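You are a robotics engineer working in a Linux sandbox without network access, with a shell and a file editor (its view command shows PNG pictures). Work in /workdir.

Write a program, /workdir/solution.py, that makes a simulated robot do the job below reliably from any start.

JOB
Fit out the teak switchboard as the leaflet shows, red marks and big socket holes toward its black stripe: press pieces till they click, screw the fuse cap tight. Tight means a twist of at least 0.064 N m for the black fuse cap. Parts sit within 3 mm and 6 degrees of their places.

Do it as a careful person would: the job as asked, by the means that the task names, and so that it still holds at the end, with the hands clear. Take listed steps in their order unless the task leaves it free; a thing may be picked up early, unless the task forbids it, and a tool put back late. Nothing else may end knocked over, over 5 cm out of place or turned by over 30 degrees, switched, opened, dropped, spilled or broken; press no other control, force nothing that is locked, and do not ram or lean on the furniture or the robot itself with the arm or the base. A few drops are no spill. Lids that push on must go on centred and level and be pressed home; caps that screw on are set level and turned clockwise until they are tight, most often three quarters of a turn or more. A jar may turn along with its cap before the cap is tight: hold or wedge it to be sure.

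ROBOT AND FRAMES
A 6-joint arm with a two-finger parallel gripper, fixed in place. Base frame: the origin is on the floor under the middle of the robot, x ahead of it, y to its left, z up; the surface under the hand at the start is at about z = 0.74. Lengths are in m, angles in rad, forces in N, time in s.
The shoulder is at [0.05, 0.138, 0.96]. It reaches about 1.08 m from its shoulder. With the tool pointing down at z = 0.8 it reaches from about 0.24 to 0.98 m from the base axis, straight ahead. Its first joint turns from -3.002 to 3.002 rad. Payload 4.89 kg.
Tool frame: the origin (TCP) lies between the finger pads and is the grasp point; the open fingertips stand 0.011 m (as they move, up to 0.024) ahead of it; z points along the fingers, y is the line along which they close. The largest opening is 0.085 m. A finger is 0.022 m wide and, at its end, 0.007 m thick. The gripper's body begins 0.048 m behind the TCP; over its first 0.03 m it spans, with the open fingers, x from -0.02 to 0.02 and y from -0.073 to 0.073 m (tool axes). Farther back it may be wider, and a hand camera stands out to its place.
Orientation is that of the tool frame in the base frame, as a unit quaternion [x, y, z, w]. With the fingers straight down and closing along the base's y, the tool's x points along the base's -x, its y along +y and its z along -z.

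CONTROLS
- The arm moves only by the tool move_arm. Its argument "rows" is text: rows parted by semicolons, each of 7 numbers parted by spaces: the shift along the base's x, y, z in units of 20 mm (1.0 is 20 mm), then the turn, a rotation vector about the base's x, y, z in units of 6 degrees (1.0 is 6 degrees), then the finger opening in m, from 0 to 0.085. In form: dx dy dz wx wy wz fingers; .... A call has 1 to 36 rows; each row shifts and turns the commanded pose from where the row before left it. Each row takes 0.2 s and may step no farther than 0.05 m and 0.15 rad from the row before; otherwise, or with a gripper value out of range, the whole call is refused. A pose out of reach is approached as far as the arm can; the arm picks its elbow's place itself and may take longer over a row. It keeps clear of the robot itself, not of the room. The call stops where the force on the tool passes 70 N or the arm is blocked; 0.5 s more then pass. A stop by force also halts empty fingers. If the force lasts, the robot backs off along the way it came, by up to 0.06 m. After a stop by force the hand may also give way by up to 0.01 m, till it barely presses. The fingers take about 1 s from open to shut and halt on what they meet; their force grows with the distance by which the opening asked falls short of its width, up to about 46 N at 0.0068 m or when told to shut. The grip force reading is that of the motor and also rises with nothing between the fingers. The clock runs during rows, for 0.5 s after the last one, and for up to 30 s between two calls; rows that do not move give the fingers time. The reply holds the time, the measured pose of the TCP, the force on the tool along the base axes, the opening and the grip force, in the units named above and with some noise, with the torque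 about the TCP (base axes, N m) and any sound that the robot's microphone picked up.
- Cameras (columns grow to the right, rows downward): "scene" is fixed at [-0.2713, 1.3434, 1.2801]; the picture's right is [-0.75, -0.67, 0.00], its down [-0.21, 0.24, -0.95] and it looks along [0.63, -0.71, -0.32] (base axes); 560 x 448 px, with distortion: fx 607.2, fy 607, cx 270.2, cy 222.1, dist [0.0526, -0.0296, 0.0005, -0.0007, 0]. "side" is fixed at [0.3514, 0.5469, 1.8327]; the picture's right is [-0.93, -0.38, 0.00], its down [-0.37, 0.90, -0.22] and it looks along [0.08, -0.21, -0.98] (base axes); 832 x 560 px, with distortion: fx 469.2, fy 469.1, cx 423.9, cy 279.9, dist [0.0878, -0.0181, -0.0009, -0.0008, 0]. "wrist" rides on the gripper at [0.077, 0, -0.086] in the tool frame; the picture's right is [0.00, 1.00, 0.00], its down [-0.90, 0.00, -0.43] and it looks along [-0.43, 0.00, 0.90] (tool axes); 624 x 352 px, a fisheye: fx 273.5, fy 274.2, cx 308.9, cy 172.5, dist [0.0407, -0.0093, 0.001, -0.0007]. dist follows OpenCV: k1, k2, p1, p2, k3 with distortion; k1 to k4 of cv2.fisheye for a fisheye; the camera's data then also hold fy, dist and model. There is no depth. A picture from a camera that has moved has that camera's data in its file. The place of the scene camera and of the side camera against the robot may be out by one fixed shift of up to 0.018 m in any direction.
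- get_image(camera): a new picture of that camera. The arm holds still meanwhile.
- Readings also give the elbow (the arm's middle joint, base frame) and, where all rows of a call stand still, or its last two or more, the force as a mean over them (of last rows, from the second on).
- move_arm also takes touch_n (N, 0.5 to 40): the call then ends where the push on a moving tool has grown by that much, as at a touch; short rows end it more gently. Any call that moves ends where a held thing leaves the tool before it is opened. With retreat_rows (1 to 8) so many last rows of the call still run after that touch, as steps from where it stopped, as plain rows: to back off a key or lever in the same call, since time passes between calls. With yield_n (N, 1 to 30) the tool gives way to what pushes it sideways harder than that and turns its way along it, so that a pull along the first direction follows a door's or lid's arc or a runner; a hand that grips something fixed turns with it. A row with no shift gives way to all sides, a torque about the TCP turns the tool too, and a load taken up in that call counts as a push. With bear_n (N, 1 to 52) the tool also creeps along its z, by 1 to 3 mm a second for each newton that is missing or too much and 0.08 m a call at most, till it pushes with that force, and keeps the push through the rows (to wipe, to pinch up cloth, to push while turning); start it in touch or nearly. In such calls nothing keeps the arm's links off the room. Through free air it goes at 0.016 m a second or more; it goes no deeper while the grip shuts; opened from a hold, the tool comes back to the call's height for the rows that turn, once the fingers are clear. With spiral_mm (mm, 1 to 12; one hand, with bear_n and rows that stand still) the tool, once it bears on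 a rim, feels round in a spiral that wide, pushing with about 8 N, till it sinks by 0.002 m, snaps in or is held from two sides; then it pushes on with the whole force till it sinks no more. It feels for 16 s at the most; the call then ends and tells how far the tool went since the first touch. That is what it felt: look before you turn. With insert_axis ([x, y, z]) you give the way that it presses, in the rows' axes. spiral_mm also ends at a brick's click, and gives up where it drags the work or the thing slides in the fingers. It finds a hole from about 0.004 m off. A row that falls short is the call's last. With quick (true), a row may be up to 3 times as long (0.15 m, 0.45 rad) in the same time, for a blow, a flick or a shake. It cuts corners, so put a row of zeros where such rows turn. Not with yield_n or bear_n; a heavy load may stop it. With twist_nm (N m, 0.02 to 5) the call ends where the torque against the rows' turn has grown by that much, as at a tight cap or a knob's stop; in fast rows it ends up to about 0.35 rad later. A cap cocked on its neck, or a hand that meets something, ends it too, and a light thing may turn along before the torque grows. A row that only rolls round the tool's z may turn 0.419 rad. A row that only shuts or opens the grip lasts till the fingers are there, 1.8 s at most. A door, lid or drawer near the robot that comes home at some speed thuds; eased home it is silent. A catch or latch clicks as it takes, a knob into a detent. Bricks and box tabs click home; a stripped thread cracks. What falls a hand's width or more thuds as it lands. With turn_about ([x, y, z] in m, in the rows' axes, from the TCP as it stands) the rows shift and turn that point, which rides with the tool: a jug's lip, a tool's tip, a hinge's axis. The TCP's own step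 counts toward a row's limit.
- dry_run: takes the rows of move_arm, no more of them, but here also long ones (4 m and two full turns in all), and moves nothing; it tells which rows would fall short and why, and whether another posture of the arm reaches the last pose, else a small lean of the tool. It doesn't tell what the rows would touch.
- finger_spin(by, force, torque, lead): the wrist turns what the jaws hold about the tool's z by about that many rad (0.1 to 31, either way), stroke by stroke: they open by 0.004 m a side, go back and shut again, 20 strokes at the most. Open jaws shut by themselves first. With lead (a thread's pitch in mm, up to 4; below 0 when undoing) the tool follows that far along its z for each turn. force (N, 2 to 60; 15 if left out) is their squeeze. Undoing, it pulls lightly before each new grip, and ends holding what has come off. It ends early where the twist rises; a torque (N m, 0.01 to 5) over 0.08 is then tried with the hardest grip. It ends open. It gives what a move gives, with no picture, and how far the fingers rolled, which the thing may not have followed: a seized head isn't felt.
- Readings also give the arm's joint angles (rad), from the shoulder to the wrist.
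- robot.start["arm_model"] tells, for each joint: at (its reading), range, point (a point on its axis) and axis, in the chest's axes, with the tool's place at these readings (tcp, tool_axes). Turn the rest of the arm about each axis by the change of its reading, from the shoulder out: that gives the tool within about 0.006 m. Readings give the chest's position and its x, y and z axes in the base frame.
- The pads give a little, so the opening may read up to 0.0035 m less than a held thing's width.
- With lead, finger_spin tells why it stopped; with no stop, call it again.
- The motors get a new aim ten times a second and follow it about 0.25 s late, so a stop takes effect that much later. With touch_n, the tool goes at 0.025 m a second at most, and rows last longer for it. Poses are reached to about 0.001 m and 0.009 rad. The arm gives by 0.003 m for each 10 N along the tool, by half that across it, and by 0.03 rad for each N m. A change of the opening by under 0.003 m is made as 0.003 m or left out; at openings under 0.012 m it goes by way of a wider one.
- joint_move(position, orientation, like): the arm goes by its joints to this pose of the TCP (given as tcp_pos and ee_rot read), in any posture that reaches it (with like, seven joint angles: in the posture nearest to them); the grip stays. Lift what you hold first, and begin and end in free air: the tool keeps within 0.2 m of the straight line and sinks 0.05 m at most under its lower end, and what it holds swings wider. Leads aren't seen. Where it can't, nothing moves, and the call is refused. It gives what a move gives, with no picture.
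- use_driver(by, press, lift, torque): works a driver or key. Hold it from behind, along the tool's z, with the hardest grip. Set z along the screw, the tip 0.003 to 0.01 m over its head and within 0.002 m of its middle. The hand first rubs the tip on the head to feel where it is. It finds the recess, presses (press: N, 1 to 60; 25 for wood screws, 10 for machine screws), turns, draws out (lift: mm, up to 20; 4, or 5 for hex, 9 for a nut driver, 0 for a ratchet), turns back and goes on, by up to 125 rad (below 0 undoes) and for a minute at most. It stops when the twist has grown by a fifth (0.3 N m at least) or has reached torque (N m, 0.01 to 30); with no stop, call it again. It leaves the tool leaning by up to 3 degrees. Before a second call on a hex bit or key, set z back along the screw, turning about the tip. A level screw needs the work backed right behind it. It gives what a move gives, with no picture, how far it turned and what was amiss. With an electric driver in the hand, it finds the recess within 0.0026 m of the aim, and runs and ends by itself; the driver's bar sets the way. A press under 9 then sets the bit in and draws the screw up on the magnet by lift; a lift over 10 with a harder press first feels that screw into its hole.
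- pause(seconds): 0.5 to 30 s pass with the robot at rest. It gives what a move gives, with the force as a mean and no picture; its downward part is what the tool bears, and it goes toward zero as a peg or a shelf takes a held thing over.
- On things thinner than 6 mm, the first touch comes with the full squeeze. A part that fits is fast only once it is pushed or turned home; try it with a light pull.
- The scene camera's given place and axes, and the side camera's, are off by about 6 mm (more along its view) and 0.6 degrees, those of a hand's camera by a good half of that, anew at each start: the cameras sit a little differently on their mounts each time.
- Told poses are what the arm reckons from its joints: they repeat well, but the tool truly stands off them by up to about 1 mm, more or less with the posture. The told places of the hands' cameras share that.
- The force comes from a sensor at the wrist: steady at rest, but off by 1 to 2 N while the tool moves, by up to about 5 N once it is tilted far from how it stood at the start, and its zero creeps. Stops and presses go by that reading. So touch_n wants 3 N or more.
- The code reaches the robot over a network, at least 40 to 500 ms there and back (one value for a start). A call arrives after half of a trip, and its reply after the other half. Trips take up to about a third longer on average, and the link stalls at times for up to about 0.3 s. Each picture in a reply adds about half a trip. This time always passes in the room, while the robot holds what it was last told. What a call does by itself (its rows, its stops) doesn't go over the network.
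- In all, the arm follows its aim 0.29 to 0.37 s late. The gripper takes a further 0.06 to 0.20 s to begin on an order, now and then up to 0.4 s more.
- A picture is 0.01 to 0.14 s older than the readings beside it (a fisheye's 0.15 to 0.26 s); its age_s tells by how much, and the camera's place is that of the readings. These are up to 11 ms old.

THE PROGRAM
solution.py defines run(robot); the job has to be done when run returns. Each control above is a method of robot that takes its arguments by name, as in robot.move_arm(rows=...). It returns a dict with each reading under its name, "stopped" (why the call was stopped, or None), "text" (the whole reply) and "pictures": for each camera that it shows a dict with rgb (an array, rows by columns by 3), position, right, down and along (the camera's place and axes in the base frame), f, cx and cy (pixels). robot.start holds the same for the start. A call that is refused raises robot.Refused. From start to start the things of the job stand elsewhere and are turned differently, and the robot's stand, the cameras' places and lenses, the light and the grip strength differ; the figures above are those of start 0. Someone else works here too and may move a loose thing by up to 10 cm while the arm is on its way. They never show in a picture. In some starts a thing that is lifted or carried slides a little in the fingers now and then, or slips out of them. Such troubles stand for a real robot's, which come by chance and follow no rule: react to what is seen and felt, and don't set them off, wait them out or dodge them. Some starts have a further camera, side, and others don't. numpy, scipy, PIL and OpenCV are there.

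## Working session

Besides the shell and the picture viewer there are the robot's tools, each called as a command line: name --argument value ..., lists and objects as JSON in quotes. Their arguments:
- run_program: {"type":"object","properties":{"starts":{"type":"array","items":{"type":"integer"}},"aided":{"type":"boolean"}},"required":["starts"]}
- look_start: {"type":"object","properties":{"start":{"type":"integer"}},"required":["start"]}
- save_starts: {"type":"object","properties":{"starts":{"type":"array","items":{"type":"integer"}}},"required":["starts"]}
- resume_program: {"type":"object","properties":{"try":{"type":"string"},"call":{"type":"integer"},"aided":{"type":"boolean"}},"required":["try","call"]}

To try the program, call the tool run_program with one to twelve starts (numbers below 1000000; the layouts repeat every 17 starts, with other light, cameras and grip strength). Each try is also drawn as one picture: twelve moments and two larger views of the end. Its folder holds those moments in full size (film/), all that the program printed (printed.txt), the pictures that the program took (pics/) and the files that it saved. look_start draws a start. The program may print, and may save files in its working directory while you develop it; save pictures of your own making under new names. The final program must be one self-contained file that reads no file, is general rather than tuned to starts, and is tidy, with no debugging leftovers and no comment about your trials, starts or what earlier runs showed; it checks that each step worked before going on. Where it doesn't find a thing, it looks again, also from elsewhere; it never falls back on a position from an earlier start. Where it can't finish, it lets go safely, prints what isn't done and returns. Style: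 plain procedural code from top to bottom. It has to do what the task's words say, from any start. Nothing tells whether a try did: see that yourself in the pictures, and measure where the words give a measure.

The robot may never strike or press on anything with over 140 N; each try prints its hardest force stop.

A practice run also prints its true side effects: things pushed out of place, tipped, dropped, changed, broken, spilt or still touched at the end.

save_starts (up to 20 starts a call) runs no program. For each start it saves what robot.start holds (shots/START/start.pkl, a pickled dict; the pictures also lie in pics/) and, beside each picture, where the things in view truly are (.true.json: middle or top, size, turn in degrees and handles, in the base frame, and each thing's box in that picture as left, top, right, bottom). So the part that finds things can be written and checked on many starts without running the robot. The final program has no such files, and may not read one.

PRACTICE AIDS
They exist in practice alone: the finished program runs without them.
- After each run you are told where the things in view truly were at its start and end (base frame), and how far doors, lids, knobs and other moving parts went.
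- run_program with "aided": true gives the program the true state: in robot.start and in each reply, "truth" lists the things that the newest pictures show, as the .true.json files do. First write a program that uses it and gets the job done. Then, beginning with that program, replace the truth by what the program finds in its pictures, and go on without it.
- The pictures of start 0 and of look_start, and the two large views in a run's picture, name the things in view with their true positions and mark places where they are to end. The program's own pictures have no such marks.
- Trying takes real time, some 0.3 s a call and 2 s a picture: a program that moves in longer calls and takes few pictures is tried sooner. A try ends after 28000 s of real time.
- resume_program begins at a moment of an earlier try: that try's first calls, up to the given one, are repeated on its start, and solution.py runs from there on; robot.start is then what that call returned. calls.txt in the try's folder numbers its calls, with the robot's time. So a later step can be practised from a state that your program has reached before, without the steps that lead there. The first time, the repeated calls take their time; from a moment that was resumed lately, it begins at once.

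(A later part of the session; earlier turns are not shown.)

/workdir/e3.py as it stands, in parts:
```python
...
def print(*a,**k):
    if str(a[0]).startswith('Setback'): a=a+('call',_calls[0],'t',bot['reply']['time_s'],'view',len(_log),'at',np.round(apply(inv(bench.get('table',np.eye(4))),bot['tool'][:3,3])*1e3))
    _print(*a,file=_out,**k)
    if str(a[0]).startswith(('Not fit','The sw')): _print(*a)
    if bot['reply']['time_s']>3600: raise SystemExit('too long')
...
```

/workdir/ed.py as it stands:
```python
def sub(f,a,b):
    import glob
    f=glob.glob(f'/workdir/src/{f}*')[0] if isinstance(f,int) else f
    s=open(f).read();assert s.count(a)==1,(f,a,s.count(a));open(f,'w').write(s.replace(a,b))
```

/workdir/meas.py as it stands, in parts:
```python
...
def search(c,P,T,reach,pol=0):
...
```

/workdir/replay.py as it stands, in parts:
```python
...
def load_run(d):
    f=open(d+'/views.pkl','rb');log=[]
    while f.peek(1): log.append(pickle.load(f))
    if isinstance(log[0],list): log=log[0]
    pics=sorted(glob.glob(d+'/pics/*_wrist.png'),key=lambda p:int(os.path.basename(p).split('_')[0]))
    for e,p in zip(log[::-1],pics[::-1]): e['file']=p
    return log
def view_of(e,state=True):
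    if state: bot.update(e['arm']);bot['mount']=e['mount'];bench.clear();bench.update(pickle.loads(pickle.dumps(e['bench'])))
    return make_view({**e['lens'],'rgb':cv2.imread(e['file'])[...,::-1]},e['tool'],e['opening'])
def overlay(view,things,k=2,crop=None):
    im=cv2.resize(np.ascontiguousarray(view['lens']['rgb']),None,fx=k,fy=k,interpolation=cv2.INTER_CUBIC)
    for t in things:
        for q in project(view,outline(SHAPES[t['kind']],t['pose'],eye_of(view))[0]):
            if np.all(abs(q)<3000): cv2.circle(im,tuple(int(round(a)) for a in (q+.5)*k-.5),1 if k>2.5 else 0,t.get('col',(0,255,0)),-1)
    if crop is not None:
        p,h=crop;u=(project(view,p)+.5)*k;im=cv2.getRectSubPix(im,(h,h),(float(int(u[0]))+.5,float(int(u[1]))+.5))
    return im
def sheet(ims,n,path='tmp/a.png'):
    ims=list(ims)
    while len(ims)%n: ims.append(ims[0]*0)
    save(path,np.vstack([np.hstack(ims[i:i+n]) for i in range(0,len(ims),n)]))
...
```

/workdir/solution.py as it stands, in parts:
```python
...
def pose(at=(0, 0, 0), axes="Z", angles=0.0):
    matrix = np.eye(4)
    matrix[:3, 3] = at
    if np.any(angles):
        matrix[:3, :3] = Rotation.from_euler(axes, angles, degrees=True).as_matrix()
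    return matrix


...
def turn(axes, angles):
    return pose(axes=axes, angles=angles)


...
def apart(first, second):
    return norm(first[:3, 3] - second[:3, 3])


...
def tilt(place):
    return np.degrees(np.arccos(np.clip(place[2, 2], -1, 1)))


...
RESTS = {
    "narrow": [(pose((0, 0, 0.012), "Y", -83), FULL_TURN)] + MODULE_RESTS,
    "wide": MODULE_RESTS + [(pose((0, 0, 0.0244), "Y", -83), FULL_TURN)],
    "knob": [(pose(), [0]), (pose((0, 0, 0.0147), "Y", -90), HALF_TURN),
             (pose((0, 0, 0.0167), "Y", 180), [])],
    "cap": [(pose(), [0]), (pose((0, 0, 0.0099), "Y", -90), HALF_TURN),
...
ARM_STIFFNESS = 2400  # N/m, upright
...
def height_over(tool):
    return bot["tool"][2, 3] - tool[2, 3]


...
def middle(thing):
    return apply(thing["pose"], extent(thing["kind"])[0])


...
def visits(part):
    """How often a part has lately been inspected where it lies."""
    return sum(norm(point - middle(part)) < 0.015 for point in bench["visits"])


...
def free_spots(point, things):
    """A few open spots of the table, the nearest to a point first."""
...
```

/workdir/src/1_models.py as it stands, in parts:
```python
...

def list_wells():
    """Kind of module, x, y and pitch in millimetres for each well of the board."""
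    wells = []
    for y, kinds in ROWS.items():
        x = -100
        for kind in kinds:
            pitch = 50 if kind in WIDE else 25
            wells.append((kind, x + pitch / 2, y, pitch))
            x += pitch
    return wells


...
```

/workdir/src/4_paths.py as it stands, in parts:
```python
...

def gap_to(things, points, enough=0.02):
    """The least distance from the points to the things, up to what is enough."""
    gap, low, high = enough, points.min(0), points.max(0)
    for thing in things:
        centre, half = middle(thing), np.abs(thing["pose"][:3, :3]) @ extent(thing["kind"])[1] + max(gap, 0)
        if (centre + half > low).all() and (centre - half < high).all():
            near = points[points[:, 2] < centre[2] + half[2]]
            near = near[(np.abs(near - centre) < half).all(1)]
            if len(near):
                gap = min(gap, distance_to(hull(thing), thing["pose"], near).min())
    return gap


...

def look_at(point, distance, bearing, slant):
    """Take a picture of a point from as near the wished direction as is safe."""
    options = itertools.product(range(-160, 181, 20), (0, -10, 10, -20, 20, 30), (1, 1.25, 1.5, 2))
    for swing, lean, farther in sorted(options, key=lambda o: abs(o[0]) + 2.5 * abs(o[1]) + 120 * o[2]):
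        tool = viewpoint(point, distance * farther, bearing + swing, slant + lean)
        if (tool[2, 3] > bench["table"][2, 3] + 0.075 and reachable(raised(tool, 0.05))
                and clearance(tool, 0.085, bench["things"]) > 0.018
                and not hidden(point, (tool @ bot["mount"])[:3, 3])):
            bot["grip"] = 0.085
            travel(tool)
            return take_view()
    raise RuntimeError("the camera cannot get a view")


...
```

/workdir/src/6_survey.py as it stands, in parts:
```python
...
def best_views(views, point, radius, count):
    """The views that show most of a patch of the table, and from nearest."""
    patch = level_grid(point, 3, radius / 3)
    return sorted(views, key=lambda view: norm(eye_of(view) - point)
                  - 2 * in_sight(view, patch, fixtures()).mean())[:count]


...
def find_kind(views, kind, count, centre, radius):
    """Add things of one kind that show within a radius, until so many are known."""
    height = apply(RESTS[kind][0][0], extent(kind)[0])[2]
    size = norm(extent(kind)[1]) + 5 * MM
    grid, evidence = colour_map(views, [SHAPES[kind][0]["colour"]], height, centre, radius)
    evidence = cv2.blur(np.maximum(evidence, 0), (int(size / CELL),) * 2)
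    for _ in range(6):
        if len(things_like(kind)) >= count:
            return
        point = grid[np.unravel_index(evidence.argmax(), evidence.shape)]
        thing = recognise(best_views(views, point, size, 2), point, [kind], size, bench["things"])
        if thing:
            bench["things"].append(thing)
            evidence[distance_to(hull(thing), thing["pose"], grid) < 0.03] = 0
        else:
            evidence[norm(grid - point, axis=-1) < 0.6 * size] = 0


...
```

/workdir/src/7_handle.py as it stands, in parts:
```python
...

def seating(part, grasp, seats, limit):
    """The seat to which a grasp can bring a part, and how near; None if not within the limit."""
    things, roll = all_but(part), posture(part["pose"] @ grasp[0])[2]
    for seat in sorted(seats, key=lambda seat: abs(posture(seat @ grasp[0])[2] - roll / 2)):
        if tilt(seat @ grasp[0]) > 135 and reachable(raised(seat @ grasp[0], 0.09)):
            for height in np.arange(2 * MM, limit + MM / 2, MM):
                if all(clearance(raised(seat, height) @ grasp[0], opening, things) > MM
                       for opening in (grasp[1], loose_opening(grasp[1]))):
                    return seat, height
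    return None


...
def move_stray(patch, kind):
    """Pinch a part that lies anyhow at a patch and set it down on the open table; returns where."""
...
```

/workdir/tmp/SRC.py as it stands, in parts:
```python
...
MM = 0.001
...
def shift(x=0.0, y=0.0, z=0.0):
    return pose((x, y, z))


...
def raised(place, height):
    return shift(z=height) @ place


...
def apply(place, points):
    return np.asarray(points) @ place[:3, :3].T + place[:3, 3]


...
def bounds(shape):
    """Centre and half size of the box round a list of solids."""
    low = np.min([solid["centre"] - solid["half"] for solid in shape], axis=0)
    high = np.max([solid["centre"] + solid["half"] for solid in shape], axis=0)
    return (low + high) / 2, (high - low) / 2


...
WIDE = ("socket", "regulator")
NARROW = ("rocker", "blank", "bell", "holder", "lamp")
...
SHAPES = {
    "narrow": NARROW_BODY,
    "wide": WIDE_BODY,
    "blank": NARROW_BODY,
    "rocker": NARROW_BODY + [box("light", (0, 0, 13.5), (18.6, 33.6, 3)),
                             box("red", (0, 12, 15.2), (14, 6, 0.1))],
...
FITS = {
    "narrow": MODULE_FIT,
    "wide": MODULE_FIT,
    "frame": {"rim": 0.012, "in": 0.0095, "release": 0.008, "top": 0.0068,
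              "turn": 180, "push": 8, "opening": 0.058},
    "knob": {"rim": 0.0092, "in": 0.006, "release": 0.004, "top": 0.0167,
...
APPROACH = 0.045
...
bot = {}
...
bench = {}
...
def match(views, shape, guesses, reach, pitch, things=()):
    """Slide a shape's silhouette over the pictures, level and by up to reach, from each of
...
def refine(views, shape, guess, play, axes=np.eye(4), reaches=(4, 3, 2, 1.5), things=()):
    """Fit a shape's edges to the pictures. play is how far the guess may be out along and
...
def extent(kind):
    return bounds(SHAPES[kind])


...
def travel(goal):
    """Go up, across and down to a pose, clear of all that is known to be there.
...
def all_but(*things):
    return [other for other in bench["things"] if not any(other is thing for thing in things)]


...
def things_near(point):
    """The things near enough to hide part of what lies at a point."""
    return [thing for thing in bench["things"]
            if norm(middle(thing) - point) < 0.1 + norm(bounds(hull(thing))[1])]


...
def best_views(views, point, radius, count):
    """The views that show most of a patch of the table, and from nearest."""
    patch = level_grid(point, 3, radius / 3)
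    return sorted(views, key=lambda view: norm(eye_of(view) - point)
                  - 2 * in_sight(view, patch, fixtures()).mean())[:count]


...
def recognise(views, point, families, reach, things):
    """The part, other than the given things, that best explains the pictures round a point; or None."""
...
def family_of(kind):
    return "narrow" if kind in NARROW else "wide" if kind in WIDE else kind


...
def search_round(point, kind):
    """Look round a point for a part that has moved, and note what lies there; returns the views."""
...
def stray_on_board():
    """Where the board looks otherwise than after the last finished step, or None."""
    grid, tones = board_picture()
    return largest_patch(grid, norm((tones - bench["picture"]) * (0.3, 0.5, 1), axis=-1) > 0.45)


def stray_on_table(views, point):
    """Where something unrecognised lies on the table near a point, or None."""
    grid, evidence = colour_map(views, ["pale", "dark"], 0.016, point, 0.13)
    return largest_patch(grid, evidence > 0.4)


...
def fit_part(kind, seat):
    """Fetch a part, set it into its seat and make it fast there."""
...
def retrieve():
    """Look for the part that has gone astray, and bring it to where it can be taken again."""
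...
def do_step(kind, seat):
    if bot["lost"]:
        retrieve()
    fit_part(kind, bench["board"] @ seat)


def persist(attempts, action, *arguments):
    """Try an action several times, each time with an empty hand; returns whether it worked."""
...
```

```bash
cd /workdir && python3 - <<'E'
from ed import sub
sub(6,'''def board_picture():''','''def lies_in_seat(views, kind, seat):
    place, support = refine(views, SHAPES[kind], raised(seat, 2 * MM), (0.5, 0.5, 3, 1, 1, 1),
                            things=things_near(seat[:3, 3]))
    return support > 0.6 and match(views, SHAPES[kind], [place], MM, MM)[1] > 0.45


def board_picture():''')
sub(8,'''def retrieve():
    """Look for the part that has gone astray, and bring it to where it can be taken again."""''','''def retrieve(seat):
    """Look for the part that has gone astray. Unless it has fallen right into its seat,
    bring it to where it can be taken again."""''')
sub(8,'''        patch = stray_on_board()
        if patch is None:
            patch = stray_on_table(views, point)
        if patch is not None:
            search_round(move_stray(patch, kind), kind)
''','''        if not bot["lost"].get("stuck") and lies_in_seat(views, kind, seat):
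            bench["things"].append({"kind": kind, "pose": seat})
        else:
            patch = stray_on_board()
            if patch is None:
                patch = stray_on_table(views, point)
            if patch is not None:
                search_round(move_stray(patch, kind), kind)
''')
sub(8,'''        bench["things"], bot["lost"] = all_but(part), part
''','''        # A part that sticks is to be taken out again, but a cap would pull its holder with it.
        bench["things"], bot["lost"] = all_but(part), {**part, "stuck": kind != "cap"}
''')
sub(8,'''def do_step(kind, seat):
    if bot["lost"]:
        retrieve()
    fit_part(kind, bench["board"] @ seat)


''','')
sub(8,'persist(6, do_step, *steps[0])','persist(7, fit_part, *steps[0])')
sub(8,'''def fit_part(kind, seat):
    """Fetch a part, set it into its seat and make it fast there."""
    fit = FITS[family_of(kind)]
''','''def fit_part(kind, seat_on_board):
    """Fetch a part, set it into its seat and make it fast there."""
    fit, seat = FITS[family_of(kind)], bench["board"] @ seat_on_board
    if bot["lost"]:
        retrieve(seat)
''')
sub(7,'''    centre, half = (values / MM for values in bounds(SHAPES[kind]))
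''','''    # A module whose face has not been seen may be as tall as the fuse holder.
    centre, half = (values / MM for values in extent("holder" if kind in ("narrow", "wide") else kind))
''')
sub(7,'''    tool = part["pose"] @ grasp[0]
    travel(tool @ shift(z=-APPROACH))
''','''    tool = part["pose"] @ grasp[0]
    travel(tool @ shift(z=-APPROACH))
    bot["blocked"].append(tool)  # Should this grasp fail, another one is to be tried.
''')
sub(7,'if not -4 * MM < bot["reply"]["width"] - grasp[1] < 2 * MM:','if not bot["grip"] + 3.5 * MM < bot["reply"]["width"] < grasp[1] + 2 * MM:')
sub(7,'''    bench["things"] = all_but(part)
    bot["held"] = {**part,''','''    bot["blocked"].pop()
    bench["things"] = all_but(part)
    bot["held"] = {**part,''')
E
grep -n "def pick" -A30 src/7_handle.py; cat runs/02[0123]_*/log.txt | awk '/^plan/{w=$3} /^shut/{d=($2-w)*1000; if (d<-1.2||d>1.2) printf "%s:%.1f ", w, d}'
```

```text
141:def pick(part, grasp):
142-    """Take a last look at a part from between the open fingers, grip it and lift it."""
143-    bot["grip"] = opening_for(part["pose"], grasp, all_but(part))
144-    tool = part["pose"] @ grasp[0]
145-    travel(tool @ shift(z=-APPROACH))
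146-    bot["blocked"].append(tool)  # Should this grasp fail, another one is to be tried.
147-    view = take_view()
148-    place, support = refine([view], SHAPES[part["kind"]], part["pose"], (2, 2, 0.02, 0.02, 0.02, 3),
149-                            view["tool"] @ bot["mount"], things=others(part))
150-    print("pre", round(support, 2), (place - part["pose"])[:3, 3] / MM)
151-    if support < 0.33 or apart(place, part["pose"]) > 2.5 * MM:
152-        raise RuntimeError(f"the {part['kind']} is no longer where it was")
153-    stopped = slide(tool, touch_n=8)
154-    if stopped and apart(bot["tool"], tool) > 2 * MM:
155-        back_off(-APPROACH * tool[:3, 2])
156-        raise RuntimeError(f"the fingers met something on the way to the {part['kind']}")
157-    opening = bot["grip"]
158-    set_grip(grasp[1] - 0.012)
159-    print("shut", bot["reply"]["width"], bot["reply"]["grasp_force"], bot["reply"]["ft_force"], stopped)
160-    if not bot["grip"] + 3.5 * MM < bot["reply"]["width"] < grasp[1] + 2 * MM:
161-        set_grip(opening)
162-        back_off(-APPROACH * tool[:3, 2])
163-        raise RuntimeError(f"the fingers missed the {part['kind']}")
164-    bot["blocked"].pop()
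165-    bench["things"] = all_but(part)
166-    bot["held"] = {**part, "grasp": grasp[0], "width": grasp[1]}
167-    back_off((0, 0, 0.04))
168-
169-
170-def check_grasp():
171-    """See how the held part sits in the fingers, and allow for any slide."""
0.045:-11.7 0.045:-11.7 0.032:3.0 0.032:3.3 0.032:3.0 0.032:3.0 0.032:3.0 0.032:3.0 
```

```bash
cd /workdir && python3 - <<'E'
from ed import sub
sub(7,'''    if not bot["grip"] + 3.5 * MM < bot["reply"]["width"] < grasp[1] + 2 * MM:''','''    leeway = (8 if part["kind"] in UNREAD else 4) * MM
    if not -leeway < bot["reply"]["width"] - grasp[1] < 2 * MM:''')
sub(7,'''"holder" if kind in ("narrow", "wide") else''','''"holder" if kind in UNREAD else''')
sub(7,'''part["kind"] not in ("narrow", "wide"):''','''part["kind"] not in UNREAD:''')
sub(1,'''LOOSE = WIDE + NARROW + ("wide", "narrow", "frame", "knob", "cap")''','''UNREAD = ("narrow", "wide")  # modules whose face has not been seen yet
SMALL = UNREAD + ("knob", "cap")
LOOSE = WIDE + NARROW + SMALL + ("frame",)''')
sub(6,'''recognise(best_views(views, point, 0.04, 2), point,
                         ("narrow", "wide", "knob", "cap"), 0.025, things_near(point))''','''recognise(best_views(views, point, 0.04, 2), point, SMALL, 0.025, things_near(point))''')
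sub(6,'''["frame"] if family == "frame" else ["narrow", "wide", "knob", "cap"]''','''["frame"] if family == "frame" else SMALL''')
E
grep -B6 -A8 -m1 'INJECT rocker' runs/023_start235/log.txt | cut -c1-150; cat > t5.py <<'E'
from replay import *
log=load_run('runs/023_start235');ims=[]
for n in range(82,100):
    e=log[n];v=view_of(e);print(n,e['who'][-3],[apply(inv(bench['table']),t['centre'])*1e3 for t in e['truth'] if 'rocker' in t['name'] and abs(t['centre'][2]-.783)>.002])
    if n in(82,83): ims.append(overlay(v,[],k=1))
sheet(ims,2)
E
python3 t5.py
```

```text
   > 339 [0.5, 0.5, -0.4] stopped in row 3: the held thing left the tool; the commanded pose is now the measured one
== rocker call 343 t 619.4
seen ('rocker', 0.8)
plan 33 0.045 0.004
pre 0.8 [ 0.02 -0.66  0.28]
shut 0.0449 50.9 [-0.5, 0.3, 0.8] None
INJECT rocker
Setback: the rocker slipped out of the fingers. call 358 t 649.9 view 82 at [ 51. -59. 124.]
seen ('lamp', 0.86)
seen ('blank', 0.91)
Setback: no rocker is to be had. call 399 t 708.4 view 100 at [ 149. -119.  213.]
Setback: no rocker is to be had. call 422 t 744.1 view 111 at [  89. -119.  213.]
Setback: no rocker is to be had. call 445 t 786.2 view 122 at [ 119. -119.  213.]
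Setback: no rocker is to be had. call 468 t 822.3 view 133 at [ 150. -118.  213.]
Setback: no rocker is to be had. call 491 t 857.6 view 144 at [  89. -119.  213.]
82 search_round [array([ -50.3,  270.6, -727.8])]
83 search_round [array([ -50.3,  270.6, -727.8])]
84 stray_on_board [array([ -50.3,  270.6, -727.8])]
85 fetch [array([ -50.3,  270.6, -727.8])]
86 fetch [array([ -50.3,  270.6, -727.8])]
87 fetch [array([ -50.3,  270.6, -727.8])]
88 fetch [array([ -50.3,  270.6, -727.8])]
89 survey [array([ -50.3,  270.6, -727.8])]
90 survey [array([ -50.3,  270.6, -727.8])]
91 survey [array([ -50.3,  270.6, -727.8])]
92 survey [array([ -50.3,  270.6, -727.8])]
93 survey [array([ -50.3,  270.6, -727.8])]
94 survey [array([ -50.3,  270.6, -727.8])]
95 survey [array([ -50.3,  270.6, -727.8])]
96 survey [array([ -50.3,  270.6, -727.8])]
97 survey [array([ -50.3,  270.6, -727.8])]
98 survey [array([ -50.3,  270.6, -727.8])]
99 survey [array([ -50.3,  270.6, -727.8])]
```

```bash
cd /workdir && cat > build.sh <<'E'
cd /workdir
if [ $# -eq 0 ]; then cat src/[0-9]*.py | grep -vE '^ *print\("[a-z]+", ' > solution.py; else cat src/[0-9]*.py "$@" > solution.py; fi
python3 lint.py
E
python3 - <<'E'
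import re
def cut(s,name):
    m=re.search(r'def '+name+r'\(.*?\n\n\n',s+'\n\n',re.S);t=m.group(0);return (s+'\n\n').replace(t,'').rstrip('\n')+'\n',t
s=open('src/8_job.py').read();s,t=cut(s,'retrieve');s=s.replace('def fit_part(',t+'def fit_part(');open('src/8_job.py','w').write(s)
s=open('src/4_paths.py').read();ts=[]
for n in ('things_like','fixtures','all_but','middle'):
    s,t=cut(s,n);ts.append(t)
s=s.replace('def gap_to(',''.join(ts)+'def gap_to(');s,t=cut(s,'hidden');s=s.replace('def look_at(',t+'def look_at(');open('src/4_paths.py','w').write(s)
s=open('src/6_survey.py').read();s,t=cut(s,'family_of');open('src/6_survey.py','w').write(s)
s=open('src/1_models.py').read();s=s.replace('def list_wells(',t+'def list_wells(');open('src/1_models.py','w').write(s)
s=open('src/7_handle.py').read();s,t=cut(s,'loose_opening');s=s.replace('def seating(',t+'def seating(');open('src/7_handle.py','w').write(s)
E
sh build.sh; grep -n 'print(' solution.py; awk 'length>105{print FILENAME":"FNR": "$0}' src/*.py
```

```text
unused: [] 1597 lines
1583:            print(f"Setback: {setback}.")
1595:        print("Not fitted: " + ", ".join(kind for kind, _ in steps) + ".")
1597:        print("The switchboard is fitted out.")
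src/2_arm.py:180:         step = min(height_over(goal), 0.7 * (force - norm(bot["reply"]["ft_force"])) / ARM_STIFFNESS, 5 * MM)
src/4_paths.py:49:         centre, half = middle(thing), np.abs(thing["pose"][:3, :3]) @ extent(thing["kind"])[1] + max(gap, 0)
src/6_survey.py:66:         place = refine(views, sheet, place @ turn("X", 59), (10, 10, 1, 2, 0.1, 2), place, (8, 6, 4, 3, 2))[0]
src/6_survey.py:93:             place = refine(views, shape, place, (5, 5, 5, 5, 5, 3), reaches=(7, 6, 5, 4), things=things)[0]
src/6_survey.py:230:     found = dict(part) if family == "fuse" else recognise(views, point, families, 0.015, things_near(point))
src/7_handle.py:21:     grasps.sort(key=lambda grasp: 180 - tilt(grasp[0]) + 300 * abs(grasp[0][0, 3] * grasp[0][0, 0] - 0.03))
src/7_handle.py:28:                 grasps += grasps_at((x, y, 1.4 + 11 * abs(np.sin(np.radians(lean)))), turn("Z", angle), 17, 0, [lean])
src/7_handle.py:109:                   for rest, _ in RESTS[family_of(part["kind"])] for flip in (0, 180)[:1 + (tilt(rest) > 45)]]
src/7_handle.py:237:     ways = [apply(turn("Z", angle), (length, 0, 0)) for length in (0.02, 0.04, 0.07) for angle in range(0, 360, 30)]
src/7_handle.py:272:         part = min(loose, key=lambda part: (visits(part), part["kind"] != kind, apart(part["pose"], bot["tool"])))
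src/8_job.py:61:     tools = [seat @ pose((0, 0, 0.012 + fingertip(0.02)), "ZY", (angle, 180)) for angle in range(0, 360, 15)]
```

```bash
cd /workdir && python3 - <<'E'
from ed import sub
sub(2,'''        step = min(height_over(goal), 0.7 * (force - norm(bot["reply"]["ft_force"])) / ARM_STIFFNESS, 5 * MM)
''','''        missing = force - norm(bot["reply"]["ft_force"])
        step = min(height_over(goal), 0.7 * missing / ARM_STIFFNESS, 5 * MM)
''')
sub(4,'''        centre, half = middle(thing), np.abs(thing["pose"][:3, :3]) @ extent(thing["kind"])[1] + max(gap, 0)
''','''        centre = middle(thing)
        half = np.abs(thing["pose"][:3, :3]) @ extent(thing["kind"])[1] + max(gap, 0)
''')
sub(6,'''        place = refine(views, sheet, place @ turn("X", 59), (10, 10, 1, 2, 0.1, 2), place, (8, 6, 4, 3, 2))[0]
''','''        leaning = place @ turn("X", 59)
        place = refine(views, sheet, leaning, (10, 10, 1, 2, 0.1, 2), place, (8, 6, 4, 3, 2))[0]
''')
sub(6,'''(5, 5, 5, 5, 5, 3), reaches=(7, 6, 5, 4), things=things)[0]''','''(5, 5, 5, 5, 5, 3),
                           reaches=(7, 6, 5, 4), things=things)[0]''')
sub(6,'''    families = ["frame"] if family == "frame" else SMALL
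    bench["things"] = all_but(part)
    found = dict(part) if family == "fuse" else recognise(views, point, families, 0.015, things_near(point))
''','''    families = ["frame"] if family == "frame" else SMALL
    bench["things"] = all_but(part)
    things = things_near(point)
    found = dict(part) if family == "fuse" else recognise(views, point, families, 0.015, things)
''')
sub(6,'''                       things=things_near(point)) for angle in (0, 90)]''','''                       things=things) for angle in (0, 90)]''')
sub(6,'''1.5, 1.5, 3), things=things_near(point))''','''1.5, 1.5, 3), things=things)''')
sub(7,'''def frame_grasps(place):''','''def corner_drop(lean):
    """How many millimetres lower than its middle the corner of a leaning fingertip is."""
    return 11 * abs(np.sin(np.radians(lean)))


def frame_grasps(place):''')
sub(7,'tip + 11 * abs(np.sin(np.radians(lean)))','tip + corner_drop(lean)')
sub(7,'1.4 + 11 * abs(np.sin(np.radians(lean)))','1.4 + corner_drop(lean)')
sub(7,'180 - tilt(grasp[0]) + 300 * abs(grasp[0][0, 3] * grasp[0][0, 0] - 0.03))','300 * abs(grasp[0][0, 3] * grasp[0][0, 0] - 0.03) - tilt(grasp[0]))')
sub(7,'''    for spot in free_spots(part["pose"][:3, 3], things):
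        places = [pose(spot, "Z", angle) @ rest @ turn("Z", flip) for angle in range(0, 360, 30)
                  for rest, _ in RESTS[family_of(part["kind"])] for flip in (0, 180)[:1 + (tilt(rest) > 45)]]
''','''    rests = [rest @ turn("Z", flip) for rest, _ in RESTS[family_of(part["kind"])]
             for flip in ((0, 180) if tilt(rest) > 45 else (0,))]
    for spot in free_spots(part["pose"][:3, 3], things):
        places = [pose(spot, "Z", angle) @ rest for angle in range(0, 360, 30) for rest in rests]
''')
sub(7,'''(length, 0, 0)) for length in (0.02, 0.04, 0.07) for angle''','''(length, 0, 0))
            for length in (0.02, 0.04, 0.07) for angle''')
sub(7,'''        part = min(loose, key=lambda part: (visits(part), part["kind"] != kind, apart(part["pose"], bot["tool"])))''','''        part = min(loose, key=lambda part: (visits(part), part["kind"] != kind,
                                            apart(part["pose"], bot["tool"])))''')
sub(8,'''(angle, 180)) for angle in range(0, 360, 15)]''','''(angle, 180))
             for angle in range(0, 360, 15)]''')
sub(7,'''        holds = [(0, 4, 0),''','''        # Each hold is a lean from the part's axis, a depth and a step aside.
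        holds = [(0, 4, 0),''')
sub(1,'''CELL = 3 * MM
APPROACH = 0.045
HOUSING_RADIUS = 0.065
''','''CELL = 3 * MM  # of the maps of the table
APPROACH = 0.045  # the last, straight stretch of the way to a grasp
HOUSING_RADIUS = 0.065  # round the wrist's joints
''')
E
sh build.sh; python3 -c "import solution"; sed -n '/^def make_fast/,$p' solution.py
```

```text
unused: [] 1612 lines
def make_fast(kind, seat):
    """Press or screw a part home; returns whether it was heard and felt to get there."""
    fit = FITS[family_of(kind)]
    if kind == "cap":
        return screw_tight(seat)
    if kind == "fuse":
        return abs(press(seat, fit, 8)) < 2.5 * MM
    return any(abs(press(seat, fit, force)) < 2 * MM and "snap" in bot["heard"] for force in (58, 68))


def retrieve(seat):
    """Look for the part that has gone astray. Unless it has fallen right into its seat,
    bring it to where it can be taken again."""
    kind, point = bot["lost"]["kind"], bot["lost"]["pose"][:3, 3]
    count = len(things_like(kind, family_of(kind)))
    views = search_round(point, kind)
    if kind != "frame" and len(things_like(kind, family_of(kind))) <= count:
        if not bot["lost"].get("stuck") and lies_in_seat(views, kind, seat):
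            bench["things"].append({"kind": kind, "pose": seat})
        else:
            patch = stray_on_board()
            if patch is None:
                patch = stray_on_table(views, point)
            if patch is not None:
                search_round(move_stray(patch, kind), kind)
    bot["lost"] = None


def fit_part(kind, seat_on_board):
    """Fetch a part, set it into its seat and make it fast there."""
    fit, seat = FITS[family_of(kind)], bench["board"] @ seat_on_board
    if bot["lost"]:
        retrieve(seat)
    part = next((part for part in things_like(kind) if apart(part["pose"], seat) < 4 * MM), None)
    if not part:
        turns = range(0, 360, 360 if kind in ("rocker", "socket") else fit["turn"])
        seat, height = fetch(kind, [seat @ turn("Z", angle) for angle in turns], fit["release"])
        bot["heard"] = ""
        lower_onto(seat, height)
        part = let_go(seat)
    if not part.get("seated") and not make_fast(kind, seat):
        # A part that sticks is to be taken out again, but a cap would pull its holder with it.
        bench["things"], bot["lost"] = all_but(part), {**part, "stuck": kind != "cap"}
        raise RuntimeError(f"the {kind} is not home")
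    part["seated"] = True
    bench["picture"] = board_picture()[1]


def empty_hand():
    """Lift the hand, and set down on the table whatever it holds."""
    back_off((0, 0, 0.03))
    if bot["held"]:
        held = {**bot["held"], "pose": bot["tool"] @ inv(bot["held"]["grasp"])}
        stages = (stage for stage in stages_for(held, bench["things"])
                  if opening_for(stage, (held["grasp"], held["width"]), bench["things"]))
        put_down(next(stages, bot["held"].get("pose", held["pose"])))


def prepare():
    """Find the board and all that lies round it."""
    calibrate(find_board())
    feel_board()
    find_leaflet()
    survey()
    bench["picture"] = board_picture()[1]


def persist(attempts, action, *arguments):
    """Try an action several times, each time with an empty hand; returns whether it worked."""
    bot["blocked"] = []
    for attempt in range(attempts):
        try:
            if attempt:
                empty_hand()
            action(*arguments)
            return True
        except (RuntimeError, bot["robot"].Refused) as setback:
            print(f"Setback: {setback}.")
    return False


def run(robot):
    connect(robot)
    steps = list_steps()
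    if persist(3, prepare):
        while steps and persist(7, fit_part, *steps[0]):
            steps.pop(0)
    persist(3, empty_hand)
    if steps:
        print("Not fitted: " + ", ".join(kind for kind, _ in steps) + ".")
    else:
        print("The switchboard is fitted out.")
```

```bash
cd /workdir && wc -l solution.py && ls
```

```text
1612 solution.py
__pycache__
build.sh
c1.py
common.py
dbg.py
e1.py
e2.py
e3.py
e4.py
e5.py
e6.py
e7.py
e8.py
ed.py
last.sh
lib0.py
lib1.py
lint.py
m1.py
m2.py
m3.py
meas.py
pics
reg.py
replay.py
resume.sh
runs
sb.sh
shots
solution.py
src
src_021
start0
t1.py
t2.py
t5.py
t6.py
t7.py
t8.py
t9.py
tmp
```

```bash
cd /workdir && sh build.sh && wc solution.py && python -c "import solution" && cp solution.py tmp/final_024.py && grep -n "print(" solution.py
```

```text
unused: [] 1612 lines
 1612  9500 73873 solution.py
1598:            print(f"Setback: {setback}.")
1610:        print("Not fitted: " + ", ".join(kind for kind, _ in steps) + ".")
1612:        print("The switchboard is fitted out.")
```

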